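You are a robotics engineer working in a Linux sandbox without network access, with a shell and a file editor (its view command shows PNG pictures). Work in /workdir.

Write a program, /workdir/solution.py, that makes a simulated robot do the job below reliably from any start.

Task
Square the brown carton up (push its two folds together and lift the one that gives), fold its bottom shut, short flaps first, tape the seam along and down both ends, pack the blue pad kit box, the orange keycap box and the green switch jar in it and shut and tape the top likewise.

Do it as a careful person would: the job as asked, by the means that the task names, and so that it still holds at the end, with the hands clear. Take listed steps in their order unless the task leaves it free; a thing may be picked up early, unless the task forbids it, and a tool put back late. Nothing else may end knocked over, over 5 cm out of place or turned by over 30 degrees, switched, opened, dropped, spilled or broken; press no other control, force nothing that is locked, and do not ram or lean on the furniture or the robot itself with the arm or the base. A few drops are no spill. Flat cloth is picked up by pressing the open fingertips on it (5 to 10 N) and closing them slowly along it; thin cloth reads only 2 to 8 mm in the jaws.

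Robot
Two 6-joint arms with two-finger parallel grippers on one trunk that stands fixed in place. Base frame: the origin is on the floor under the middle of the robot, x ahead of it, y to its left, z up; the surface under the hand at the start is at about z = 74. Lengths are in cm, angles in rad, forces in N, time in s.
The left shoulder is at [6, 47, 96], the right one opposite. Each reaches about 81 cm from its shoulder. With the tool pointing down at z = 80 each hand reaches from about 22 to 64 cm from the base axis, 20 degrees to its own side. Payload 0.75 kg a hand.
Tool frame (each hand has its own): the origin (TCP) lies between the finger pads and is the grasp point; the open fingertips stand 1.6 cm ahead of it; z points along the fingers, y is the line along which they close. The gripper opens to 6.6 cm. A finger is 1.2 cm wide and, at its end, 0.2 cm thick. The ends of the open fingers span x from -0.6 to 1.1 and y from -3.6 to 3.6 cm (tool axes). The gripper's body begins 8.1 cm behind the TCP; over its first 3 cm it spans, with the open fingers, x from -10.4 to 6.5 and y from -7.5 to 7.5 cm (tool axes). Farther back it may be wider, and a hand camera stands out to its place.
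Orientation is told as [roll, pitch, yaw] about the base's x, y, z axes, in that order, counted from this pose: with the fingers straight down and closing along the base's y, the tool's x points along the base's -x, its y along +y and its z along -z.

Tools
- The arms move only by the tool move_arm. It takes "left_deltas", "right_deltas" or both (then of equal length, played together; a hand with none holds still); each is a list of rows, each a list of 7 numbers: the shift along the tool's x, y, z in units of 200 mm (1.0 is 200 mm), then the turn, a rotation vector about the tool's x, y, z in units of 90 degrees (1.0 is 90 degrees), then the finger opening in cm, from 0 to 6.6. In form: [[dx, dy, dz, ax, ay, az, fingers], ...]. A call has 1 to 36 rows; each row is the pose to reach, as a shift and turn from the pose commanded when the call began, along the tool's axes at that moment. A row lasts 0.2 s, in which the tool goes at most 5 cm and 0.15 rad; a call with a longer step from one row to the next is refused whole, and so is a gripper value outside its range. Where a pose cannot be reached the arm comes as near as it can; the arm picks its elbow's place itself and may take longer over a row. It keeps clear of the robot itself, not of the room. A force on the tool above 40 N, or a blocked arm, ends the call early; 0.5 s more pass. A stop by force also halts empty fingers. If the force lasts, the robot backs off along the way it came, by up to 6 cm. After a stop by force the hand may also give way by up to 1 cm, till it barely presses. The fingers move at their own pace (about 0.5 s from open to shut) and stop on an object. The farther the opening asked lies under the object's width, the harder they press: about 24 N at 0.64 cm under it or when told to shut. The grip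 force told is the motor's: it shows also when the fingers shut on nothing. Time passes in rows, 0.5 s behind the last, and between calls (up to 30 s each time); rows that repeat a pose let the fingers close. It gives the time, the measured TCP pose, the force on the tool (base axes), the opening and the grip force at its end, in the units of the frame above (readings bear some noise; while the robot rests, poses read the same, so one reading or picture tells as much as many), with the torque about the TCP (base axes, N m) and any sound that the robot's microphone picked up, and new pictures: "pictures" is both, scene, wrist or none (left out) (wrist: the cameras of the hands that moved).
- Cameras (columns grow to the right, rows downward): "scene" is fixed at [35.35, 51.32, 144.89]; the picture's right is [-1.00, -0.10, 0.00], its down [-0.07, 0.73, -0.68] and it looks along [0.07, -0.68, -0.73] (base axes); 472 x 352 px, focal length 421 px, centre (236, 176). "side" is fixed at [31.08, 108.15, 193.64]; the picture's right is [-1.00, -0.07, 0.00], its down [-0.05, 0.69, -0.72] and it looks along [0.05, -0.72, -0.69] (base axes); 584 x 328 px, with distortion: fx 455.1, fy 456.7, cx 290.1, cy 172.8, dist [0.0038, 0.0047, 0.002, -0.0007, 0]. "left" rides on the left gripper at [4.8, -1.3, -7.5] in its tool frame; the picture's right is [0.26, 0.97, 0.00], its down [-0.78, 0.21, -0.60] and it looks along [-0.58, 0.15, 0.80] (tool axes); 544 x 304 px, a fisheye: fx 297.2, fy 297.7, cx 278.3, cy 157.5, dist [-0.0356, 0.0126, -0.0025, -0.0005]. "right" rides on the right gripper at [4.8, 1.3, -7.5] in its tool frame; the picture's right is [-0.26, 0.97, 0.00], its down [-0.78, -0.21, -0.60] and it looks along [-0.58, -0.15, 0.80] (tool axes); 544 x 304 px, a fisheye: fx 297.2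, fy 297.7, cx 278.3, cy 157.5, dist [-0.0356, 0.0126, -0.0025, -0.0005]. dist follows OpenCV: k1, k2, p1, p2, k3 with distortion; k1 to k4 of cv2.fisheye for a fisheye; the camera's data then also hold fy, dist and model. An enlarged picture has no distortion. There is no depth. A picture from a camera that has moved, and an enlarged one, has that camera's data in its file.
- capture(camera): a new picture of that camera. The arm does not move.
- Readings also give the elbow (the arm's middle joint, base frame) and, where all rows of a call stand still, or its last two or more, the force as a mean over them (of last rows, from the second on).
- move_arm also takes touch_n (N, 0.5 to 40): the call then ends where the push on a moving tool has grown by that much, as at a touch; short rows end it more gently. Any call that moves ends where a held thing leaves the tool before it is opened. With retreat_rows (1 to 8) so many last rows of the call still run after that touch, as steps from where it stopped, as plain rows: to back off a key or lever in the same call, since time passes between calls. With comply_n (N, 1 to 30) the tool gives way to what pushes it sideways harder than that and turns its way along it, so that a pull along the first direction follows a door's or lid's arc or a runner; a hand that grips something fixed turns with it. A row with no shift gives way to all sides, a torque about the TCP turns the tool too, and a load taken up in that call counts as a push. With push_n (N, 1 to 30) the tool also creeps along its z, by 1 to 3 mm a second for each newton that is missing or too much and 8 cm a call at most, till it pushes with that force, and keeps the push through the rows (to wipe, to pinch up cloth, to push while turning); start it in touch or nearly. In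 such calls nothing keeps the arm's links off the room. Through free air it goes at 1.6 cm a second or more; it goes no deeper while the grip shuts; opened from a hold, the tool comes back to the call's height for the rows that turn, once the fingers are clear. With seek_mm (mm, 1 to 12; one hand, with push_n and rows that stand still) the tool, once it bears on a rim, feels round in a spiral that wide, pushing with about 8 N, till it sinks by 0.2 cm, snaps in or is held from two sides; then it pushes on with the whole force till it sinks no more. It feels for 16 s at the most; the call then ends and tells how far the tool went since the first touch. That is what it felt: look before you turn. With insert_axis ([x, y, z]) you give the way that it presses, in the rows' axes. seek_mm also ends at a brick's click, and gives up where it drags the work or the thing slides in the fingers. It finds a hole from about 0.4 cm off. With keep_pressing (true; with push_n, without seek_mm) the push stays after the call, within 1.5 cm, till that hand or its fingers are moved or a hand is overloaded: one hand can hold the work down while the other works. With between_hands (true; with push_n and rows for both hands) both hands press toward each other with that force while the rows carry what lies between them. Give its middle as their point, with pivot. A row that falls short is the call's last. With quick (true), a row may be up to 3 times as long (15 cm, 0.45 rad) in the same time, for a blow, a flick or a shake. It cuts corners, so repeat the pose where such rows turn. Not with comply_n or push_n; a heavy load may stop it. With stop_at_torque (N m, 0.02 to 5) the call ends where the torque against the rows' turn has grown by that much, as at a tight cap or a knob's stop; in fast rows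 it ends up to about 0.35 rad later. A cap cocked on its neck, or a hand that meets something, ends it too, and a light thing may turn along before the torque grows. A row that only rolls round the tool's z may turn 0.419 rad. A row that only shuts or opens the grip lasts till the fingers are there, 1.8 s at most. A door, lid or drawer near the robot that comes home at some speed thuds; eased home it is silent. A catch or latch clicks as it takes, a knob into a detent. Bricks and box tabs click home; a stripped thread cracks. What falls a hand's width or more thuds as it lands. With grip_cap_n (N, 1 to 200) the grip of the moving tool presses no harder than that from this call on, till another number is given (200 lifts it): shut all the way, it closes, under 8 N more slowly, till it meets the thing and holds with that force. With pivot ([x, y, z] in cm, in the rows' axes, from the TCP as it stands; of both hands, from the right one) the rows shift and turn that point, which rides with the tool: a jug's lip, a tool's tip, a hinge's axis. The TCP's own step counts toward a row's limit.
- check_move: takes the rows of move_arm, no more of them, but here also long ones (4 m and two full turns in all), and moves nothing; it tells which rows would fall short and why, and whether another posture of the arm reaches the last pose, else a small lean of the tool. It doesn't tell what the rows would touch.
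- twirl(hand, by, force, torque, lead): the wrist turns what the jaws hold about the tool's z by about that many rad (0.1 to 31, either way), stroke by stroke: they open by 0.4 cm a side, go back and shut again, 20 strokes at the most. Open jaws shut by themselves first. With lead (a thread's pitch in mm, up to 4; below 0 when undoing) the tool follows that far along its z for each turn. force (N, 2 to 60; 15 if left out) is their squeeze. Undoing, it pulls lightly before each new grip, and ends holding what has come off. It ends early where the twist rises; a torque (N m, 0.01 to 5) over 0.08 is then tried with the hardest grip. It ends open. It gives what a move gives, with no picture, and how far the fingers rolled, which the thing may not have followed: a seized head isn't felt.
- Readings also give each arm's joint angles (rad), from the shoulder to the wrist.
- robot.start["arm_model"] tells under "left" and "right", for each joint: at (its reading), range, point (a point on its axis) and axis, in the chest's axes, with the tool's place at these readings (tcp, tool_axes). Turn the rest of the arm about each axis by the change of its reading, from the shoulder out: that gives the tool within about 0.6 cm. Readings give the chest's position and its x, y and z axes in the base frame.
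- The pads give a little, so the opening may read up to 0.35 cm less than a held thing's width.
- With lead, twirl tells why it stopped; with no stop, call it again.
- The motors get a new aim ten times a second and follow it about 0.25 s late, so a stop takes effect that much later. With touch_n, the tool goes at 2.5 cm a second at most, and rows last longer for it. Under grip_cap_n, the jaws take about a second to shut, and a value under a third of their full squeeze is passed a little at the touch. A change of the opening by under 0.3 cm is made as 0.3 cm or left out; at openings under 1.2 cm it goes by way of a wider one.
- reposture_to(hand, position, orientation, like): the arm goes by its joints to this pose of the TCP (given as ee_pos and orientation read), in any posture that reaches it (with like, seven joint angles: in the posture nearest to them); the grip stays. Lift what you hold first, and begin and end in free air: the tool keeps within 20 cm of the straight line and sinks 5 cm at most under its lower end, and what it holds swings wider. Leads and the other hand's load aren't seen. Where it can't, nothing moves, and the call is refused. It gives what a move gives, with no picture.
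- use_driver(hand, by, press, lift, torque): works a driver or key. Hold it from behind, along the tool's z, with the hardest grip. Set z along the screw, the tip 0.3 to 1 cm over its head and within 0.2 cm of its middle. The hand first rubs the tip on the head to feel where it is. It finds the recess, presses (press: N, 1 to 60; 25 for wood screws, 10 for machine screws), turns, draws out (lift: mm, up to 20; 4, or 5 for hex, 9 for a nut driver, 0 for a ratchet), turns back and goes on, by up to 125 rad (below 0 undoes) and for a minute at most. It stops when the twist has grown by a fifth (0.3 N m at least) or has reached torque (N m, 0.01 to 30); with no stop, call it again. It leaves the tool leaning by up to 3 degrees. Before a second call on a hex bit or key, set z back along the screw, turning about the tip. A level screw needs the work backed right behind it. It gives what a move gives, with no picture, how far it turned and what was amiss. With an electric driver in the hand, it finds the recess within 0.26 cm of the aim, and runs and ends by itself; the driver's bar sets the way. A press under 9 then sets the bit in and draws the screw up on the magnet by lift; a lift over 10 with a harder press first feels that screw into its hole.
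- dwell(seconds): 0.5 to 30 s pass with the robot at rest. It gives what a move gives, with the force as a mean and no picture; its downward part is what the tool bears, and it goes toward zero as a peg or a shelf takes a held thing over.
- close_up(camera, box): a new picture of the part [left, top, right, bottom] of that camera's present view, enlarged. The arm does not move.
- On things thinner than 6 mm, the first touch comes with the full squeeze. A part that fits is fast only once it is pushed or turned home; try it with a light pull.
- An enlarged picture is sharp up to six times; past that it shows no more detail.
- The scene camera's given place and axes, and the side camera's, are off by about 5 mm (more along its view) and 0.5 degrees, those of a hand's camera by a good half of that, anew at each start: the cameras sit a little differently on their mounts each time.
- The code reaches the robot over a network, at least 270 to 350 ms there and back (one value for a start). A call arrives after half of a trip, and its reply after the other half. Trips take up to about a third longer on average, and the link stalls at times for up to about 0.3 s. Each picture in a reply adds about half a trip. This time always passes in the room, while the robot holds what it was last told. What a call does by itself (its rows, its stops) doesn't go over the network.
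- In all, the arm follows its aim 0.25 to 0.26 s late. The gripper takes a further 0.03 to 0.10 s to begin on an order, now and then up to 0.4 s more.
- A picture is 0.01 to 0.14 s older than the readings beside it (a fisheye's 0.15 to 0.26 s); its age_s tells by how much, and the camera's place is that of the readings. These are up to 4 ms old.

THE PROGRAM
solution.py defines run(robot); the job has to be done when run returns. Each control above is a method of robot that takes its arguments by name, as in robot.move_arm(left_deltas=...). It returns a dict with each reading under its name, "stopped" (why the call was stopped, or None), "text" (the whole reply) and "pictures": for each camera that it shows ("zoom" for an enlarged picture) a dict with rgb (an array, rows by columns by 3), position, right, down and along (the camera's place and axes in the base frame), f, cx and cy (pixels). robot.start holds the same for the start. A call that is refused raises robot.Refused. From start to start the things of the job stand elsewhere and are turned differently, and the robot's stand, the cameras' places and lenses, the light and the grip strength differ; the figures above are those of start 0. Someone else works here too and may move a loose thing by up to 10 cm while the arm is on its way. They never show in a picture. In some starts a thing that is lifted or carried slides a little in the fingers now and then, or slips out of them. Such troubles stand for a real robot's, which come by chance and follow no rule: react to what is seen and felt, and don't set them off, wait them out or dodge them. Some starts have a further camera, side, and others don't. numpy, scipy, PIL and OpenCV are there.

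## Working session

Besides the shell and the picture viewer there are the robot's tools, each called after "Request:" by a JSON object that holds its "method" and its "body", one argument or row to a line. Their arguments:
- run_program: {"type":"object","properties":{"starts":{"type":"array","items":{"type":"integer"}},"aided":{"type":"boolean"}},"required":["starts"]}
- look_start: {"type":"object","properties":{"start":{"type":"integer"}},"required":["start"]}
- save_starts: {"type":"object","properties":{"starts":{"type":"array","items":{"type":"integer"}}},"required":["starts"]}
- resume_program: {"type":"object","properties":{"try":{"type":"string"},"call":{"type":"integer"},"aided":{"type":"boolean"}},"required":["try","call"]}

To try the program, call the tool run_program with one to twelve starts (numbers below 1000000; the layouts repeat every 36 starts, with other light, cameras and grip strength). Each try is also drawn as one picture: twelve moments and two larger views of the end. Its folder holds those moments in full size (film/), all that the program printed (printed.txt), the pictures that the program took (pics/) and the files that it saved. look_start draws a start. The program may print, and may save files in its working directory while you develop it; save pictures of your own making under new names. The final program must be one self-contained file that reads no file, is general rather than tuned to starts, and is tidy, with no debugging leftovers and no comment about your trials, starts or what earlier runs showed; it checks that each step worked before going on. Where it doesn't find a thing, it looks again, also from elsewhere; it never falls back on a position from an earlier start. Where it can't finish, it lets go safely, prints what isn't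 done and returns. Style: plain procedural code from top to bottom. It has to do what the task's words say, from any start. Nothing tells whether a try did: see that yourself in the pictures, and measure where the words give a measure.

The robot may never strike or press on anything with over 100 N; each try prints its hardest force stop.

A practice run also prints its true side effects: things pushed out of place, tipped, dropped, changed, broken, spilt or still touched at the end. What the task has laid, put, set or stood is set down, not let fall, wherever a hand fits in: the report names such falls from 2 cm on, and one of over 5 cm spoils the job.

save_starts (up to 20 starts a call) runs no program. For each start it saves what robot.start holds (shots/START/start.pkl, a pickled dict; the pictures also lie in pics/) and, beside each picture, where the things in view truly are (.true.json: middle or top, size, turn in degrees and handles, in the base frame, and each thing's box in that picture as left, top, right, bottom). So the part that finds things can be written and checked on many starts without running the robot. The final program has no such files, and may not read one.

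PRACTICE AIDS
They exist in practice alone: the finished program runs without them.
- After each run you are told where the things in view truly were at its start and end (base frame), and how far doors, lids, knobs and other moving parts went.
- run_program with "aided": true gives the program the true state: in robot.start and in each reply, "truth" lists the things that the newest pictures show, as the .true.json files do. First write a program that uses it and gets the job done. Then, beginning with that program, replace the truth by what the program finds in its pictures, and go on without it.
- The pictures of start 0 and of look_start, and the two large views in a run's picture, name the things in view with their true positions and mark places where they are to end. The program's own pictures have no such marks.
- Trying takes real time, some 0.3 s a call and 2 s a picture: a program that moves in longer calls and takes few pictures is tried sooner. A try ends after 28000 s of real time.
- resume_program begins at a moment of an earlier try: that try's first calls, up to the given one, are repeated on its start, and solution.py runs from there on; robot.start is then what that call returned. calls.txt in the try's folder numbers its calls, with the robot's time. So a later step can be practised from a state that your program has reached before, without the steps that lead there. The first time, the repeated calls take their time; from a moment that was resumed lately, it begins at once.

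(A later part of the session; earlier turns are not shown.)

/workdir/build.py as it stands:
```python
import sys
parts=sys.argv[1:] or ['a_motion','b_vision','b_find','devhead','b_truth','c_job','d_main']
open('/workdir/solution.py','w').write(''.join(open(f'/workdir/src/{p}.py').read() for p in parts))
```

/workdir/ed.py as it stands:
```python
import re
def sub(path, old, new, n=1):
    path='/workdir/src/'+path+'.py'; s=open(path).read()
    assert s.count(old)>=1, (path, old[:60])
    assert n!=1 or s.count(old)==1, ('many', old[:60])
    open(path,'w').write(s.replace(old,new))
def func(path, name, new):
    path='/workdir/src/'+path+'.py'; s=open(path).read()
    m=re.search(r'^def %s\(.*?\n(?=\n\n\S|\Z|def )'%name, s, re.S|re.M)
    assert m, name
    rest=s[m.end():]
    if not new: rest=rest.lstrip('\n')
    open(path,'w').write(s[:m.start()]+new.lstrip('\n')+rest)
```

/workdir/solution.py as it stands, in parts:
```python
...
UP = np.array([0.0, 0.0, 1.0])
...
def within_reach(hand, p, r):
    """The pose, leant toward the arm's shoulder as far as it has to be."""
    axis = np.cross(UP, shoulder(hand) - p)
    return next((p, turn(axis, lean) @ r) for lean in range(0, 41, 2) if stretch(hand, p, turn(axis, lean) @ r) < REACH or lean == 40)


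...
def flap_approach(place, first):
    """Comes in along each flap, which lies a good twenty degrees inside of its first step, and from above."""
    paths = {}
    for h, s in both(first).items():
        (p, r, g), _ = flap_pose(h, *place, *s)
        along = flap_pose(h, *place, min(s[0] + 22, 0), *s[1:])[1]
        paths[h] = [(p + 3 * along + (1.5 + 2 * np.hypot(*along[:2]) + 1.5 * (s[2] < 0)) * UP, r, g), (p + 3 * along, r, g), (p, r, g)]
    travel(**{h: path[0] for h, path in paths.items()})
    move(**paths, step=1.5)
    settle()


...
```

```bash
cd /workdir; for r in runs/111_start* runs/112_start*; do if grep -q "STOPPED.*force" $r/log.txt; then echo "## $r"; grep -B4 -A3 "STOPPED.*force" $r/log.txt | cut -c1-190; fi; done
```

```text
## runs/111_start242
  dragged r p=[ 33.4 -22.6  76.9] err=[1.2 0.1 0.7] F=[7. 2. 4.] o=0.0 g=25.7
  #12 tube [ 37.5  -2.2 -89.9   3.1] share 0.95
== tube call 124 t=201
lift [-0.17, -0.19] 1.3 0
  STOPPED 146 stopped in row 2 (right hand): the force on the tool passed its limit at 40 N (the readings are from after the
hover [np.float64(0.06), np.float64(0.08)] span 40.91
given 1.24
  35 l p=[35.4  9.2 75.3] err=[0.5 0.5 0.3] F=[1. 4. 4.] o=0.0 g=25.6
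## runs/112_start252
== packed call 818 t=1487
  #64 standing [ 33.6   0.   -8.4  88.3  75.5  75.8 -32.2 -29.4] share 0.82
== shorts call 847 t=1532
  LIMIT 847 right ['far'] [39.6 -0.9 94.5] [0.77, 0.9, 0.6, 0.52, 1.68, -0.55] 59.3
  STOPPED 848 stopped in row 11 (right hand): the force on the tool passed its limit at 40 N (the readings are from after th
  LIMIT 848 right ['far'] [39.6 -0.9 94.5] [0.77, 0.9, 0.6, 0.52, 1.68, -0.55] 59.3
  #65 standing [ 33.6  -0.   -8.3  88.3  78.2  75.9 -32.4 -29.4] share 0.82
== shorts call 870 t=1568
  STOPPED 871 stopped in row 11 (right hand): the force on the tool passed its limit at 40 N (the readings are from after th
  #66 standing [ 33.6  -0.   -8.3  88.3  76.7  76.3 -32.3 -29.5] share 0.83
== shorts call 893 t=1605
  #67 standing [33.5  0.2 -5.  85.7 84.3 83.4 45.6 49.9] share 0.77
## runs/112_start256
  press r p=[ 42.1 -25.7  76.8] err=[ 0.  -0.   0.4] F=[-3. -1. 13.] o=0.0 g=22.9
  dragged r p=[ 38.6 -19.4  76.9] err=[ 1.  -0.4  0.5] F=[-2. -7.  8.] o=0.0 g=22.8
  #15 tube [  43.   -14.7 -116.3    2.7] share 0.87
== tube call 147 t=240
  STOPPED 161 stopped in row 1 (right hand): the force on the tool passed its limit at 47 N (the readings are from after the
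  press l p=[39.7 -4.1 77.1] err=[0.8 0.  1.1] F=[-2.  3.  1.] o=0.0 g=25.5
  press r p=[ 29.8 -30.7  76.5] err=[0. 0. 0.] F=[-1.  0.  3.] o=0.0 g=0.0
  dragged l p=[31.6 -1.7 77.2] err=[ 0.6 -0.5  1.1] F=[ 6. -9. -4.] o=0.0 g=25.8
## runs/112_start259
  dragged r p=[ 33.  -29.8  76.6] err=[ 0.7 -0.4  0.7] F=[ -4. -10.  18.] o=0.0 g=19.5
  #14 tube [ 37.5  -9.  -90.2   2.8] share 0.92
== tube call 130 t=209
lift [0.64, 0.17] 1.3 0
  STOPPED 147 stopped in row 2 (right hand): the force on the tool passed its limit at 40 N (the readings are from after the
hover [np.float64(0.21), np.float64(0.1)] span 41.05
given 1.22
  35 l p=[35.8  2.7 76. ] err=[0.9 0.9 0.2] F=[4. 4. 5.] o=0.0 g=17.0
--
  #15 tube [ 37.7  -9.4 -91.1  31.2] share 0.85
== tube call 160 t=268
  90 r p=[ 35.1 -19.7  90.2] err=[ 0.3 -0.3 -0.1] F=[-6. -8.  4.] o=4.74 g=5.9
press 0.9
  STOPPED 178 stopped in row 2 (right hand): the force on the tool passed its limit at 40 N (the readings are from after the
  136 r p=[ 35.  -11.7  84.8] err=[-0.  -0.1  0. ] F=[-4. -5.  3.] o=4.5 g=0.0
  #16 tube [ 39.5   1.4 -95.3  27. ] share 0.82
== tube call 202 t=340
--
  dragged r p=[ 32.8 -29.   76.9] err=[0.5 0.2 0.5] F=[4. 4. 2.] o=0.0 g=19.8
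  #17 tube [ 37.6  -8.3 -91.8   6.1] share 0.93
== tube call 224 t=381
lift [0.63, 0.14] 1.55 0
  STOPPED 243 stopped in row 2 (right hand): the force on the tool passed its limit at 47 N (the readings are from after the
hover [np.float64(0.25), np.float64(0.07)] span 41.63
given 1.55
  35 l p=[36.3  3.7 76. ] err=[1.  1.1 0.2] F=[1. 4. 3.] o=0.0 g=19.6
```

```bash
cd /workdir; sed -n '846,850p' runs/112_start252/calls.txt | cut -c1-420; grep -c LIMIT runs/11[12]_start*/log.txt | tr '\n' ' '; echo; grep -h LIMIT runs/11[12]_start*/log.txt | awk '{print $3,$4}' | sort | uniq -c; grep -h -B1 LIMIT runs/11[12]_start*/log.txt | cut -c1-120 | head -40
```

```text
846 1532.8 s capture
847 1533.4 s capture
848 1538.1 s move_arm
849 1540.9 s move_arm
850 1542.0 s move_arm
runs/111_start232/log.txt:4 runs/111_start235/log.txt:0 runs/111_start238/log.txt:5 runs/111_start240/log.txt:0 runs/111_start241/log.txt:0 runs/111_start242/log.txt:0 runs/111_start243/log.txt:4 runs/111_start244/log.txt:0 runs/111_start245/log.txt:0 runs/111_start246/log.txt:4 runs/111_start247/log.txt:5 runs/111_start248/log.txt:0 runs/112_start235/log.txt:3 runs/112_start249/log.txt:0 runs/112_start250/log.txt:0 runs/112_start251/log.txt:4 runs/112_start252/log.txt:8 runs/112_start253/log.txt:8 runs/112_start254/log.txt:0 runs/112_start255/log.txt:6 runs/112_start256/log.txt:1 runs/112_start257/log.txt:0 runs/112_start258/log.txt:123 runs/112_start259/log.txt:0 
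     46 left ['far']
     75 left [1,
      6 left [1]
      8 right ['far']
     40 right [5]
  TEXT 360 heard: snap
  LIMIT 371 right [5] [ 48.7 -56.6 101.4] [-0.24, 0.28, 1.36, 0.03, 1.51, 3.0] 50.7
--
  TEXT 530 heard: rip, snap
  LIMIT 541 right [5] [ 48.7 -56.6 101.4] [-0.24, 0.28, 1.36, 0.03, 1.51, 3.0] 50.7
--
  TEXT 898 heard: rip, snap
  LIMIT 909 right [5] [ 48.7 -56.6 101.4] [-0.24, 0.28, 1.36, 0.03, 1.51, 3.0] 50.7
--
  TEXT 1069 heard: snap
  LIMIT 1080 right [5] [ 48.7 -56.6 101.4] [-0.24, 0.28, 1.36, 0.03, 1.51, 3.0] 50.7
--
  gun up r p=[ 58.  -39.   86.7] err=[ 0.2 -0.2 -0.3] F=[ 2. -0. -5.] o=2.16 g=26.6
  LIMIT 550 right [5] [ 46.3 -52.9  93.7] [-0.2, 0.23, 1.69, 0.11, 1.23, 3.0] 44.5
--
  TEXT 707 heard: snap
  LIMIT 718 right [5] [ 46.3 -52.9  93.7] [-0.2, 0.23, 1.69, 0.11, 1.23, 3.0] 44.5
--
  gun up r p=[ 44.8 -57.   86.2] err=[-0.2 -0.  -0.7] F=[ 3. -0. -9.] o=2.19 g=26.1
  LIMIT 1197 right [5] [ 46.3 -52.9  93.7] [-0.2, 0.23, 1.69, 0.11, 1.23, 3.0] 44.5
--
== taped call 1380 t=2512
  LIMIT 1392 right [5] [ 46.3 -52.9  93.7] [-0.2, 0.23, 1.69, 0.11, 1.23, 3.0] 44.5
--
  TEXT 1473 heard: rip, snap
  LIMIT 1484 right [5] [ 46.3 -52.9  93.7] [-0.2, 0.23, 1.69, 0.11, 1.23, 3.0] 44.5
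--
  TEXT 336 heard: snap
  LIMIT 347 right [5] [ 37.4 -52.6  91.1] [-0.22, 0.0, 2.09, 0.08, 1.06, 3.01] 35.4
--
  TEXT 554 heard: snap
  LIMIT 565 right [5] [ 37.4 -52.6  91.1] [-0.22, 0.0, 2.09, 0.08, 1.06, 3.01] 35.4
--
  TEXT 947 heard: snap
  LIMIT 958 right [5] [ 37.4 -52.6  91.1] [-0.22, 0.0, 2.09, 0.08, 1.06, 3.01] 35.4
--
  TEXT 1171 heard: snap
  LIMIT 1182 right [5] [ 37.4 -52.6  91.1] [-0.22, 0.0, 2.09, 0.08, 1.06, 3.01] 35.4
--
  TEXT 325 heard: snap
```

```bash
cd /workdir; export OMP_NUM_THREADS=1 OPENBLAS_NUM_THREADS=1; cat > /tmp/e2.py <<'EOF'
from ed import *
sub('c_job','''        paths[h] = [(p + 3 * along + (1.5 + 2 * np.hypot(*along[:2]) + 1.5 * (s[2] < 0)) * UP, r, g), (p + 3 * along, r, g), (p, r, g)]
''','''        rise = 1.5 + 2 * np.hypot(*along[:2]) + 1.5 * (s[2] < 0)
        paths[h] = [(*within_reach(h, p + 3 * along + height * UP, r), g) for height in (rise, 0)] + [(p, r, g)]
''')
EOF
PYTHONPATH=. python3 /tmp/e2.py; python3 build.py; cp solution.py /tmp/dev_117.py; for i in 19 6 3; do python3 dry.py $i > /tmp/dry_$i.txt 2>&1; echo "# $i"; grep -E "LIMIT|END|Error|CRASH" /tmp/dry_$i.txt | cut -c1-150 | head -12; done
```

```text
# 19
flipped spread CRASH job
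KeyError: 'error'
END ["'error', and the steps after that are not done"]
# 6
flipped spread CRASH job
KeyError: 'error'
END ["'error', and the steps after that are not done"]
# 3
taped   LIMIT 272 right [5] [ 33.1 -55.2  93.7] [-0.24, -0.15, 2.17, -0.08, 1.13, -3.0] 33.4
taped   LIMIT 364 right [5] [ 33.1 -55.2  93.7] [-0.24, -0.15, 2.17, -0.08, 1.13, -3.0] 33.4
flipped spread CRASH job
KeyError: 'error'
END ["'error', and the steps after that are not done"]
```

```bash
cd /workdir; tail -25 /tmp/dry_19.txt | cut -c1-160; cat dry.py | cut -c1-220
```

```text
closed placed? [0. 0.] 0
   still taped? 0.0
placed? [0. 0.] 0
flipped spread CRASH job
    tape_end('top', *shut_end('top', *pack(*turn_over(c, f))))
                                      ~~~~^^^^^^^^^^^^^^^^^^
  File "/workdir/solution.py", line 1469, in pack
    put_in(name, grasp, c, f)
    ~~~~~~^^^^^^^^^^^^^^^^^^^
  File "/workdir/dry.py", line 50, in <lambda>
    M.put_in=lambda k,*a:(IN.add(k),p0(k,*a))
                                    ~~^^^^^^
  File "/workdir/solution.py", line 1440, in put_in
    if holding(name) and carton_moved():
                         ~~~~~~~~~~~~^^
  File "/workdir/solution.py", line 1415, in carton_moved
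    shift = best_place(list(map(calibrated, look('right', 'scene'))), standing(S['carton']), 'brown', 8)[1]
                       ~~~~^^^^^^^^^^^^^^^^^^^^^^^^^^^^^^^^^^^^^^^^^
  File "/workdir/solution.py", line 567, in calibrated
    return corrected(view, view['error'])
                           ~~~~^^^^^^^^^
KeyError: 'error'

END ["'error', and the steps after that are not done"]
Not done: 'error', and the steps after that are not done
import sys,os,json,glob; sys.path.insert(0,'/workdir'); n=int(sys.argv[1]) if len(sys.argv)>1 else 6
os.makedirs(f'/tmp/dry_start{n}',exist_ok=True); os.chdir(f'/tmp/dry_start{n}')
import solution as M
from solution import *
DEV['log']=sys.stdout
T={t['name']:t for f in glob.glob(f'/workdir/shots/{n}/pics/*.true.json') for t in json.load(open(f))['things']}
class Fake:
    class Refused(Exception): pass
    start=pickle.load(open(f'/workdir/shots/{n}/start.pkl','rb'))
    def __getattr__(s,name):
        def f(**k):
            r=dict(S['reply']); r['stopped']=None; r['text']=''; r['truth']=[]
            for h in S['aim']:
                p,R=S['aim'][h]; r[h+'_ee_pos']=list(p); r[h+'_orientation']=list(Rot.from_matrix(R@DOWN_AXES.T).as_euler('xyz')); r[h+"_grasp_force"]=20; r[h+'_opening']=max(S['grip'][h],2.2 if h=='right' and sys._getfr
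            return r
        return f
for k in ('st','zoom','shot','bear_down'): setattr(M,k,lambda *a,**k:True)
for k in 'note flap_note told_tube told_standing told_item told_gun told_packed told_held gun_note learn'.split(): setattr(M,k,lambda *a:None)
ST={}
l0=M.lead
def lead(h,p,r):
    ST.setdefault(h,[]).append(np.r_[joints(h,p,r),stretch(h,p,r)]); return l0(h,p,r)
M.lead=lead
def mark(n):
    if len(sys.argv)>2: print('--',n,*[f"| {h[0]} d{a[:,6].max():.1f} q3 {abs(a[:,3]).max():.2f} q4 {a[:,4].min():.2f}..{a[:,4].max():.2f} q5 {abs(a[:,5]).max():.2f}" for h,a in ((h,np.array(v)) for h,v in sorted(ST.item
    else: print(n,end=' ')
    ST.clear()
M.mark=mark
ra=M.roller_at
M.holding=lambda n:True
M.look=lambda *c:[{} for _ in c]
M.corrected=lambda v,e:v
M.agreement=lambda *a:0
M.onto_seam=lambda *a:{}; M.hand_error=lambda *a:np.zeros(6)
t=T.get('brown carton') or dict(centre=[48.6,-23.3,74],yaw=-118); flat=[at(t['centre'],74),t['yaw']]
d0=M.drag_flat
def drag(c,u,g,a): r=d0(c,u,g,a); flat[:]=r[0],heading(r[1]); return r
M.drag_flat=drag
TH=[2,2,2,2,2,38,90,90,90]
M.see_tube=lambda *a:(np.r_[flat[0][:2],flat[1],TH.pop(0)],.9,[0]*3)
OFF=[0,vec(2,2,0)]*4
M.see_standing=lambda v,c,f,fl,b,s:(np.r_[(c+(OFF.pop() if OFF else 0))[:2],heading(f),90,fl,b],.9,[0]*3)
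M.spot_item=lambda v,k:S['items'].get(k) or (at(T[k]['centre'],74),way(T[k]['yaw']),ITEMS[k])
M.see_item=lambda v,k,*a:S['items'][k]
g=T.get('red tape gun') or dict(centre=[t['centre'][0]+2,t['centre'][1]-37,0],yaw=-10)
M.spot_gun=lambda *a:(at(g['centre'],74),way(g['yaw']),0); M.see_gun=lambda *a:(200,at(g['centre'],74),way(g['yaw']),0)
B=np.zeros((200,300),np.uint8); B[2*EDGES[n]+2:150,:2*(75+33)]=1
M.bare_table=lambda v:B
IN=set(); p0=M.put_in
M.put_in=lambda k,*a:(IN.add(k),p0(k,*a))
M.shows_inside=lambda v,c,f,k:k in IN
M.see_from_side=lambda v,ro,r,f:((ro,r),.9)
M.onto_side=lambda v,c:(v,.9); M.onto_carton=lambda v,c:v
M.best_fit=lambda v,m,c,fits:fits[0]
M.roller_at=lambda *a:(lambda x:(x[0],max(x[1],1.1)))(ra(*a))
M.see_from_front=lambda v,ro,r,f,s:(ro,r)
M.fit=lambda v,m,co,x,*a:(x,.9,[0,0])
CNT=[0]
def tm(*a):
    if sys._getframe(1).f_code.co_name=="turn_over": return [np.zeros(2)]*3
    CNT[0]+=1; return [np.ones(2),np.ones(2),np.ones(2)*(CNT[0]%4 in (3,0))]
M.tape_marks=tm
if __name__=='__main__': M.run(Fake())
```

```bash
cd /workdir; export OMP_NUM_THREADS=1 OPENBLAS_NUM_THREADS=1; sed -i "s/^M.shows_inside=/M.carton_moved=lambda:False\nM.shows_inside=/" dry.py; for i in 19 6 4; do python3 dry.py $i > /tmp/dry_$i.txt 2>&1; echo "# $i"; grep -E "LIMIT|END|Error|CRASH" /tmp/dry_$i.txt | cut -c1-150 | head -12; done
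```

```text
# 19
closed END []
# 6
closed END []
# 4
closed END []
```

Request:
{"method": "run_program", "body": {
  "starts": [235,260,261,266,270,271,277,282,289,292,294,307]
}}

```text
start 235: the program ran to its end; ended at 1220 s after 676 calls; force stops 0; side effects: none; picture: runs/117_start235/film.png
truly, at the start (base frame, cm): brown carton middle [48.2, -4.4, 74.2], turned -87.0 degrees; blue pad kit box middle [47.6, 16.2, 75.9], turned 89.0 degrees; brown carton inside top [43.8, -4.7, 81.8], turned -87.0 degrees; orange keycap box middle [57.3, 15.6, 75.3], turned 97.0 degrees; green switch jar middle [66.1, 15.2, 76.2], turned -113.0 degrees; brown carton back bottom flap middle [40.2, -19.9, 75.1], turned to 0.0 degrees (shut 90.0, open 0.0); brown carton front bottom flap middle [39.4, -4.9, 74.2], turned to 0.0 degrees (shut 90.0, open 0.0); brown carton left bottom flap middle [39.5, -1.4, 74.8], turned to 0.0 degrees (shut 90.0, open 0.0); brown carton left wall middle [48.0, -0.9, 74.8], turned to 2.0 degrees (shut 90.0, open 0.0); brown carton back wall middle [49.1, -19.4, 75.1], turned to 178.0 degrees (shut 90.0, open 0.0); brown carton left top flap middle [56.5, -0.4, 74.8], turned to 0.0 degrees (shut 90.0, open 0.0); brown carton back top flap middle [57.9, -18.9, 75.1], turned to 0.0 degrees (shut 90.0, open 0.0); brown carton front top flap middle [57.1, -3.9, 74.2], turned to 0.0 degrees (shut 90.0, open 0.0); green plug middle [53.4, 48.5, 74.5], turned -90.0 degrees; green cable middle [43.8, 53.5, 74.3]
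truly, at the end (base frame, cm): brown carton middle [37.8, -11.2, 79.2], turned 164.0 degrees; blue pad kit box middle [33.4, -1.8, 76.6], turned 77.0 degrees; orange keycap box middle [57.1, 32.8, 75.3], turned 139.0 degrees; green switch jar middle [44.5, 35.3, 76.3], turned -81.0 degrees; brown carton front top flap middle [37.2, -13.4, 87.4], turned to -35.5 degrees (shut 90.0, open 0.0); brown carton back top flap middle [41.9, 5.9, 87.4], turned to -35.3 degrees (shut 90.0, open 0.0); brown carton right top flap middle [28.8, -0.7, 87.7], turned to 0.0 degrees (shut 90.0, open 0.0); brown carton right wall middle [28.8, -0.7, 79.2], turned to 87.5 degrees (shut 90.0, open 0.0); brown carton back wall middle [41.3, 3.7, 79.2], turned to 92.5 degrees (shut 90.0, open 0.0); brown carton left top flap middle [50.3, -6.8, 87.7], turned to -0.0 degrees (shut 90.0, open 0.0); brown carton front bottom flap middle [38.8, -7.6, 74.2], turned to 90.2 degrees (shut 90.0, open 0.0); brown carton right bottom flap middle [32.5, -1.6, 74.6], turned to 89.8 degrees (shut 90.0, open 0.0)
truly, parts that move: brown carton back bottom flap turns from 90 (shut) to 0 (open) degrees: 0 at the start, -5.8 to 90.3 on the way, 90.2 at the end; brown carton front bottom flap turns from 90 (shut) to 0 (open) degrees: 0 at the start, -5.4 to 90.3 on the way, 90.2 at the end; brown carton left bottom flap turns from 90 (shut) to 0 (open) degrees: 0 at the start, 0 to 150.7 on the way, 89.9 at the end; brown carton left wall turns from 90 (shut) to 0 (open) degrees: 2 at the start, 2 to 135 on the way, 87.5 at the end; brown carton back wall turns from 90 (shut) to 0 (open) degrees: 178 at the start, 45 to 178 on the way, 92.5 at the end; brown carton left top flap turns from 90 (shut)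 to 0 (open) degrees: 0 at the start, 0 to 0 on the way, -0 at the end; brown carton back top flap turns from 90 (shut) to 0 (open) degrees: 0 at the start, -68.1 to 2.9 on the way, -35.3 at the end; brown carton front top flap turns from 90 (shut) to 0 (open) degrees: 0 at the start, -70.7 to 4.6 on the way, -35.5 at the end
Not done: the orange keycap box is not found, and the steps after that are not done

start 260: the program ran to its end; ended at 2215 s after 1243 calls; force stops 0; side effects: none; picture: runs/117_start260/film.png
truly, at the start (base frame, cm): brown carton middle [37.8, -6.9, 74.2], turned -85.0 degrees; blue pad kit box middle [25.6, 20.2, 75.9], turned -115.0 degrees; brown carton inside top [33.3, -7.3, 81.8], turned -85.0 degrees; orange keycap box middle [39.9, 13.1, 75.3], turned -15.0 degrees; green switch jar middle [51.8, 12.1, 76.2], turned -82.0 degrees; brown carton front bottom flap middle [28.9, -7.7, 74.2], turned to 0.0 degrees (shut 90.0, open 0.0); brown carton left bottom flap middle [29.0, -4.1, 74.8], turned to 0.0 degrees (shut 90.0, open 0.0); brown carton left wall middle [37.4, -3.4, 74.8], turned to 2.0 degrees (shut 90.0, open 0.0); brown carton back bottom flap middle [30.3, -22.6, 75.1], turned to 0.0 degrees (shut 90.0, open 0.0); brown carton back wall middle [39.1, -21.8, 75.1], turned to 178.0 degrees (shut 90.0, open 0.0); brown carton right bottom flap middle [31.0, -26.1, 74.4], turned to -0.0 degrees (shut 90.0, open 0.0); brown carton right wall middle [39.4, -25.3, 74.4], turned to 2.0 degrees (shut 90.0, open 0.0); brown carton left top flap middle [45.9, -2.6, 74.8], turned to 0.0 degrees (shut 90.0, open 0.0); brown carton front top flap middle [46.6, -6.1, 74.2], turned to 0.0 degrees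 (shut 90.0, open 0.0); brown carton back top flap middle [48.0, -21.0, 75.1], turned to 0.0 degrees (shut 90.0, open 0.0); brown carton right top flap middle [47.9, -24.5, 74.4], turned to -0.0 degrees (shut 90.0, open 0.0)
truly, at the end (base frame, cm): brown carton middle [39.2, 5.2, 79.2], turned -19.0 degrees; blue pad kit box middle [43.0, -3.8, 76.6], turned 70.0 degrees; green switch jar middle [37.3, -0.3, 76.6], turned 32.0 degrees; brown carton left top flap middle [29.8, 0.3, 83.9], turned to 90.0 degrees (shut 90.0, open 0.0); brown carton front top flap middle [38.0, 1.6, 84.3], turned to 90.3 degrees (shut 90.0, open 0.0); red tape gun middle [38.2, -47.3, 76.9], turned 5.0 degrees; brown carton back top flap middle [35.6, -5.8, 84.3], turned to 90.3 degrees (shut 90.0, open 0.0); brown carton back wall middle [34.4, -9.4, 79.2], turned to 90.6 degrees (shut 90.0, open 0.0); brown carton left wall middle [26.2, 1.5, 79.2], turned to 89.4 degrees (shut 90.0, open 0.0); green plug middle [38.4, 43.5, 74.5], turned -90.0 degrees; green cable middle [28.8, 48.5, 74.3]; brown carton right top flap middle [43.8, -4.5, 83.9], turned to 90.0 degrees (shut 90.0, open 0.0); green plug middle [38.4, 53.5, 74.5], turned -90.0 degrees; brown carton front bottom flap middle [38.0, 1.6, 74.2], turned to 90.0 degrees (shut 90.0, open 0.0); brown carton back bottom flap middle [35.6, -5.8, 74.2], turned to 90.0 degrees (shut 90.0, open 0.0); brown carton right wall middle [47.4, -5.7, 79.2], turned to 89.4 degrees (shut 90.0, open 0.0)
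truly, parts that move: brown carton front bottom flap turns from 90 (shut) to 0 (open) degrees: 0 at the start, -4.1 to 90.3 on the way, 90 at the end; brown carton left bottom flap turns from 90 (shut) to 0 (open) degrees: 0 at the start, 0 to 146.3 on the way, 89.7 at the end; brown carton left wall turns from 90 (shut) to 0 (open) degrees: 2 at the start, 2 to 135 on the way, 89.4 at the end; brown carton back bottom flap turns from 90 (shut) to 0 (open) degrees: 0 at the start, -4.3 to 90.3 on the way, 90 at the end; brown carton back wall turns from 90 (shut) to 0 (open) degrees: 178 at the start, 45 to 178 on the way, 90.6 at the end; brown carton right bottom flap turns from 90 (shut) to 0 (open) degrees: -0 at the start, -0 to 154.5 on the way, 89.7 at the end; brown carton right wall turns from 90 (shut) to 0 (open) degrees: 2 at the start, 2 to 135 on the way, 89.4 at the end; brown carton left top flap turns from 90 (shut) to 0 (open) degrees: 0 at the start, -0.5 to 148.8 on the way, 90 at the end
The carton is packed, shut and taped.

start 261: the program ran to its end; ended at 1862 s after 1019 calls; force stops 1, the hardest at 40 N; side effects: none; picture: runs/117_start261/film.png
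truly, at the start (base frame, cm): brown carton middle [43.0, -13.8, 74.2], turned -82.0 degrees; blue pad kit box middle [32.2, 11.7, 75.9], turned 48.0 degrees; brown carton inside top [38.6, -14.4, 81.8], turned -82.0 degrees; orange keycap box middle [45.2, 23.0, 75.3], turned 100.0 degrees; green switch jar middle [55.0, 14.0, 76.2], turned -85.0 degrees; brown carton left bottom flap middle [34.1, -11.6, 74.8], turned to 0.0 degrees (shut 90.0, open 0.0); brown carton front bottom flap middle [34.2, -15.1, 74.2], turned to 0.0 degrees (shut 90.0, open 0.0); brown carton left wall middle [42.5, -10.3, 74.8], turned to 2.0 degrees (shut 90.0, open 0.0); brown carton back bottom flap middle [36.4, -29.9, 75.1], turned to 0.0 degrees (shut 90.0, open 0.0); brown carton back wall middle [45.2, -28.6, 75.1], turned to 178.0 degrees (shut 90.0, open 0.0); brown carton left top flap middle [50.9, -9.1, 74.8], turned to 0.0 degrees (shut 90.0, open 0.0); brown carton front top flap middle [51.8, -12.5, 74.2], turned to 0.0 degrees (shut 90.0, open 0.0); brown carton back top flap middle [54.0, -27.3, 75.1], turned to 0.0 degrees (shut 90.0, open 0.0); leaflet middle [71.7, -10.8, 87.3], turned -83.0 degrees; red tape gun middle [48.0, -52.1, 76.9], turned -11.0 degrees
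truly, at the end (base frame, cm): brown carton middle [38.4, 5.4, 79.2], turned -16.0 degrees; blue pad kit box middle [42.3, -3.5, 76.6], turned -105.0 degrees; orange keycap box middle [29.8, -0.7, 76.0], turned -103.0 degrees; green switch jar middle [36.3, -0.4, 76.6], turned 22.0 degrees; brown carton front top flap middle [37.4, 1.7, 84.3], turned to 90.3 degrees (shut 90.0, open 0.0); brown carton left top flap middle [29.2, 0.0, 83.9], turned to 90.0 degrees (shut 90.0, open 0.0); brown carton back top flap middle [35.2, -5.7, 84.3], turned to 90.3 degrees (shut 90.0, open 0.0); brown carton back wall middle [34.2, -9.4, 79.2], turned to 89.7 degrees (shut 90.0, open 0.0); brown carton left wall middle [25.5, 1.0, 79.2], turned to 90.3 degrees (shut 90.0, open 0.0); green cable middle [33.8, 48.5, 74.3]; green plug middle [43.4, 43.5, 74.5], turned -90.0 degrees; brown carton right top flap middle [43.4, -3.9, 83.9], turned to 90.0 degrees (shut 90.0, open 0.0); brown carton left bottom flap middle [29.2, 0.0, 74.5], turned to 89.7 degrees (shut 90.0, open 0.0); brown carton front bottom flap middle [37.4, 1.7, 74.2], turned to 90.0 degrees (shut 90.0, open 0.0); red tape gun middle [48.1, -53.1, 76.9], turned -16.0 degrees; brown carton back bottom flap middle [35.2, -5.7, 74.2], turned to 90.0 degrees (shut 90.0, open 0.0)
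truly, parts that move: brown carton left bottom flap turns from 90 (shut) to 0 (open) degrees: 0 at the start, 0 to 151.5 on the way, 89.7 at the end; brown carton front bottom flap turns from 90 (shut) to 0 (open) degrees: 0 at the start, -3.2 to 90.3 on the way, 90 at the end; brown carton left wall turns from 90 (shut) to 0 (open) degrees: 2 at the start, 2 to 135 on the way, 90.3 at the end; brown carton back bottom flap turns from 90 (shut) to 0 (open) degrees: 0 at the start, -2.9 to 90.3 on the way, 90 at the end; brown carton back wall turns from 90 (shut) to 0 (open) degrees: 178 at the start, 45 to 178 on the way, 89.7 at the end; brown carton left top flap turns from 90 (shut) to 0 (open) degrees: 0 at the start, -2.2 to 141.8 on the way, 90 at the end; brown carton front top flap turns from 90 (shut) to 0 (open) degrees: 0 at the start, -64.4 to 90.3 on the way, 90.3 at the end; brown carton back top flap turns from 90 (shut) to 0 (open) degrees: 0 at the start, -62.8 to 90.3 on the way, 90.3 at the end
The carton is packed, shut and taped.

start 266: the program ran to its end; ended at 2170 s after 1186 calls; force stops 0; side effects: none; picture: runs/117_start266/film.png
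truly, at the start (base frame, cm): brown carton middle [46.5, -7.2, 74.2], turned -89.0 degrees; blue pad kit box middle [36.4, 26.7, 75.9], turned -45.0 degrees; brown carton inside top [42.1, -7.3, 81.8], turned -89.0 degrees; orange keycap box middle [48.4, 14.1, 75.3], turned 97.0 degrees; green switch jar middle [58.0, 15.0, 76.2], turned -88.0 degrees; brown carton back bottom flap middle [38.0, -22.4, 75.1], turned to 0.0 degrees (shut 90.0, open 0.0); brown carton front bottom flap middle [37.6, -7.4, 74.2], turned to 0.0 degrees (shut 90.0, open 0.0); brown carton left bottom flap middle [37.9, -3.9, 74.8], turned to 0.0 degrees (shut 90.0, open 0.0); brown carton right bottom flap middle [38.5, -25.9, 74.4], turned to -0.0 degrees (shut 90.0, open 0.0); brown carton back wall middle [46.9, -22.2, 75.1], turned to 178.0 degrees (shut 90.0, open 0.0); green plug middle [48.4, 48.5, 74.5], turned -90.0 degrees; brown carton left wall middle [46.4, -3.7, 74.8], turned to 2.0 degrees (shut 90.0, open 0.0); brown carton right wall middle [46.9, -25.8, 74.4], turned to 2.0 degrees (shut 90.0, open 0.0); green cable middle [38.8, 53.5, 74.3]; brown carton back top flap middle [55.7, -22.0, 75.1], turned to 0.0 degrees (shut 90.0, open 0.0); brown carton left top flap middle [54.9, -3.5, 74.8], turned to 0.0 degrees (shut 90.0, open 0.0)
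truly, at the end (base frame, cm): brown carton middle [38.3, 4.4, 79.2], turned -12.0 degrees; blue pad kit box middle [41.9, -3.7, 76.6], turned 78.0 degrees; orange keycap box middle [30.5, -1.5, 76.0], turned -105.0 degrees; green switch jar middle [35.9, -1.3, 76.6], turned 18.0 degrees; brown carton back top flap middle [35.8, -6.8, 84.3], turned to 90.3 degrees (shut 90.0, open 0.0); brown carton front top flap middle [37.6, 0.7, 84.3], turned to 90.2 degrees (shut 90.0, open 0.0); brown carton left top flap middle [29.5, -1.6, 83.9], turned to 90.0 degrees (shut 90.0, open 0.0); brown carton back wall middle [35.0, -10.6, 79.2], turned to 89.4 degrees (shut 90.0, open 0.0); brown carton left wall middle [25.7, -0.8, 79.2], turned to 90.6 degrees (shut 90.0, open 0.0); brown carton right top flap middle [43.9, -4.5, 83.9], turned to 90.0 degrees (shut 90.0, open 0.0); red tape gun middle [51.0, -40.5, 76.9], turned -4.0 degrees; brown carton back bottom flap middle [35.8, -6.8, 74.2], turned to 90.0 degrees (shut 90.0, open 0.0); brown carton left bottom flap middle [29.5, -1.6, 74.5], turned to 89.7 degrees (shut 90.0, open 0.0); green cable middle [38.8, 53.5, 74.3]; brown carton front bottom flap middle [37.6, 0.7, 74.2], turned to 90.0 degrees (shut 90.0, open 0.0)
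truly, parts that move: brown carton back bottom flap turns from 90 (shut) to 0 (open) degrees: 0 at the start, -5.7 to 90.4 on the way, 90 at the end; brown carton front bottom flap turns from 90 (shut) to 0 (open) degrees: 0 at the start, -6.7 to 90.4 on the way, 90 at the end; brown carton left bottom flap turns from 90 (shut) to 0 (open) degrees: 0 at the start, 0 to 149.5 on the way, 89.7 at the end; brown carton right bottom flap turns from 90 (shut) to 0 (open) degrees: -0 at the start, -0 to 153.6 on the way, 89.7 at the end; brown carton back wall turns from 90 (shut) to 0 (open) degrees: 178 at the start, 45 to 178 on the way, 89.4 at the end; brown carton left wall turns from 90 (shut) to 0 (open) degrees: 2 at the start, 2 to 135 on the way, 90.6 at the end; brown carton right wall turns from 90 (shut) to 0 (open) degrees: 2 at the start, 2 to 135 on the way, 90.6 at the end; brown carton back top flap turns from 90 (shut) to 0 (open) degrees: 0 at the start, -72.2 to 90.3 on the way, 90.3 at the end
The carton is packed, shut and taped.

start 270: the program ran to its end; ended at 2022 s after 1095 calls; force stops 0; side effects: none; picture: runs/117_start270/film.png
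truly, at the start (base frame, cm): blue pad kit box middle [38.9, 8.2, 75.9], turned -46.0 degrees; brown carton inside top [46.1, -14.8, 81.8], turned -106.0 degrees; orange keycap box middle [51.3, 6.6, 75.3], turned -90.0 degrees; green switch jar middle [63.7, 8.8, 76.2], turned -77.0 degrees; brown carton back bottom flap middle [37.7, -28.0, 75.1], turned to 0.0 degrees (shut 90.0, open 0.0); brown carton back wall middle [46.3, -30.5, 75.1], turned to 178.0 degrees (shut 90.0, open 0.0); brown carton right bottom flap middle [37.1, -31.5, 74.4], turned to -0.0 degrees (shut 90.0, open 0.0); blue cable middle [37.6, 62.7, 74.2]; brown carton right wall middle [45.3, -33.9, 74.4], turned to 2.0 degrees (shut 90.0, open 0.0); brown carton back top flap middle [54.8, -32.9, 75.1], turned to 0.0 degrees (shut 90.0, open 0.0); brown carton front bottom flap middle [41.9, -13.6, 74.2], turned to 0.0 degrees (shut 90.0, open 0.0); blue plug middle [48.2, 72.1, 74.4], turned -90.0 degrees; brown carton right top flap middle [53.5, -36.2, 74.4], turned to -0.0 degrees (shut 90.0, open 0.0); brown carton left bottom flap middle [43.2, -10.4, 74.8], turned to 0.0 degrees (shut 90.0, open 0.0); yellow plug middle [48.1, 76.8, 74.4], turned -90.0 degrees; brown carton left wall middle [51.4, -12.7, 74.8], turned to 2.0 degrees (shut 90.0, open 0.0)
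truly, at the end (base frame, cm): brown carton middle [37.9, 5.9, 79.2], turned -10.0 degrees; blue pad kit box middle [42.8, -2.3, 76.6], turned 79.0 degrees; orange keycap box middle [30.1, -0.2, 76.0], turned 80.0 degrees; green switch jar middle [36.3, 1.0, 76.6], turned 82.0 degrees; brown carton front top flap middle [37.2, 2.2, 84.3], turned to 90.3 degrees (shut 90.0, open 0.0); brown carton left top flap middle [29.2, -0.4, 83.9], turned to 90.0 degrees (shut 90.0, open 0.0); brown carton back top flap middle [35.8, -5.4, 84.3], turned to 90.3 degrees (shut 90.0, open 0.0); brown carton back wall middle [35.1, -9.2, 79.2], turned to 89.5 degrees (shut 90.0, open 0.0); green cable middle [38.8, 43.5, 74.3]; brown carton left wall middle [25.5, 0.3, 79.2], turned to 90.5 degrees (shut 90.0, open 0.0); green plug middle [48.4, 38.5, 74.5], turned -90.0 degrees; brown carton right top flap middle [43.8, -2.9, 83.9], turned to 90.0 degrees (shut 90.0, open 0.0); brown carton front bottom flap middle [37.2, 2.2, 74.2], turned to 90.0 degrees (shut 90.0, open 0.0); brown carton left bottom flap middle [29.2, -0.4, 74.5], turned to 89.7 degrees (shut 90.0, open 0.0); brown carton back bottom flap middle [35.8, -5.4, 74.2], turned to 90.0 degrees (shut 90.0, open 0.0)
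truly, parts that move: brown carton back bottom flap turns from 90 (shut) to 0 (open) degrees: 0 at the start, -3.3 to 90.3 on the way, 90 at the end; brown carton back wall turns from 90 (shut) to 0 (open) degrees: 178 at the start, 45 to 178 on the way, 89.5 at the end; brown carton right bottom flap turns from 90 (shut) to 0 (open) degrees: -0 at the start, -0 to 150.4 on the way, 89.7 at the end; brown carton right wall turns from 90 (shut) to 0 (open) degrees: 2 at the start, 2 to 135 on the way, 90.5 at the end; brown carton back top flap turns from 90 (shut) to 0 (open) degrees: 0 at the start, -67.4 to 90.3 on the way, 90.3 at the end; brown carton front bottom flap turns from 90 (shut) to 0 (open) degrees: 0 at the start, -4 to 90.3 on the way, 90 at the end; brown carton right top flap turns from 90 (shut) to 0 (open) degrees: -0 at the start, -0.5 to 131 on the way, 90 at the end; brown carton left bottom flap turns from 90 (shut) to 0 (open) degrees: 0 at the start, 0 to 150.9 on the way, 89.7 at the end
The carton is packed, shut and taped.

start 271: the program ran to its end; ended at 1976 s after 1098 calls; force stops 0; side effects: none; picture: runs/117_start271/film.png
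truly, at the start (base frame, cm): brown carton middle [48.2, -4.4, 74.2], turned -87.0 degrees; blue pad kit box middle [47.6, 16.2, 75.9], turned 89.0 degrees; brown carton inside top [43.8, -4.7, 81.8], turned -87.0 degrees; orange keycap box middle [57.3, 15.6, 75.3], turned 97.0 degrees; green switch jar middle [66.1, 15.2, 76.2], turned -113.0 degrees; brown carton back bottom flap middle [40.2, -19.9, 75.1], turned to 0.0 degrees (shut 90.0, open 0.0); brown carton front bottom flap middle [39.4, -4.9, 74.2], turned to 0.0 degrees (shut 90.0, open 0.0); brown carton right bottom flap middle [40.8, -23.4, 74.4], turned to -0.0 degrees (shut 90.0, open 0.0); brown carton left bottom flap middle [39.5, -1.4, 74.8], turned to 0.0 degrees (shut 90.0, open 0.0); brown carton back wall middle [49.1, -19.4, 75.1], turned to 178.0 degrees (shut 90.0, open 0.0); brown carton right wall middle [49.3, -22.9, 74.4], turned to 2.0 degrees (shut 90.0, open 0.0); brown carton left wall middle [48.0, -0.9, 74.8], turned to 2.0 degrees (shut 90.0, open 0.0); brown carton back top flap middle [57.9, -18.9, 75.1], turned to 0.0 degrees (shut 90.0, open 0.0); brown carton right top flap middle [57.7, -22.4, 74.4], turned to -0.0 degrees (shut 90.0, open 0.0); brown carton front top flap middle [57.1, -3.9, 74.2], turned to 0.0 degrees (shut 90.0, open 0.0); brown carton left top flap middle [56.5, -0.4, 74.8], turned to 0.0 degrees (shut 90.0, open 0.0)
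truly, at the end (base frame, cm): brown carton middle [41.5, 5.0, 79.2], turned -16.0 degrees; blue pad kit box middle [45.7, -4.2, 76.6], turned -102.0 degrees; orange keycap box middle [33.4, -0.7, 76.0], turned -105.0 degrees; green switch jar middle [39.5, -1.1, 76.6], turned -25.0 degrees; brown carton left top flap middle [32.5, -0.4, 83.9], turned to 90.0 degrees (shut 90.0, open 0.0); brown carton front top flap middle [40.4, 1.3, 84.3], turned to 90.3 degrees (shut 90.0, open 0.0); brown carton back top flap middle [38.7, -6.3, 84.3], turned to 90.3 degrees (shut 90.0, open 0.0); brown carton left wall middle [28.8, 0.6, 79.2], turned to 88.4 degrees (shut 90.0, open 0.0); brown carton back wall middle [37.6, -9.9, 79.2], turned to 91.6 degrees (shut 90.0, open 0.0); brown carton right top flap middle [46.6, -4.6, 83.9], turned to 90.0 degrees (shut 90.0, open 0.0); brown carton left bottom flap middle [32.5, -0.4, 74.5], turned to 89.7 degrees (shut 90.0, open 0.0); brown carton front bottom flap middle [40.4, 1.3, 74.2], turned to 90.0 degrees (shut 90.0, open 0.0)
truly, parts that move: brown carton back bottom flap turns from 90 (shut) to 0 (open) degrees: 0 at the start, -2.9 to 90.4 on the way, 90 at the end; brown carton front bottom flap turns from 90 (shut) to 0 (open) degrees: 0 at the start, -3.2 to 90.3 on the way, 90 at the end; brown carton right bottom flap turns from 90 (shut) to 0 (open) degrees: -0 at the start, -0 to 149.6 on the way, 89.7 at the end; brown carton left bottom flap turns from 90 (shut) to 0 (open) degrees: 0 at the start, 0 to 150.6 on the way, 89.7 at the end; brown carton back wall turns from 90 (shut) to 0 (open) degrees: 178 at the start, 45 to 178 on the way, 91.6 at the end; brown carton right wall turns from 90 (shut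) to 0 (open) degrees: 2 at the start, 2 to 135 on the way, 88.4 at the end; brown carton left wall turns from 90 (shut) to 0 (open) degrees: 2 at the start, 2 to 135 on the way, 88.4 at the end; brown carton back top flap turns from 90 (shut) to 0 (open) degrees: 0 at the start, -65.8 to 90.3 on the way, 90.3 at the end
The carton is packed, shut and taped.

start 277: the program ran to its end; ended at 2112 s after 1137 calls; force stops 0; side effects: none; picture: runs/117_start277/film.png
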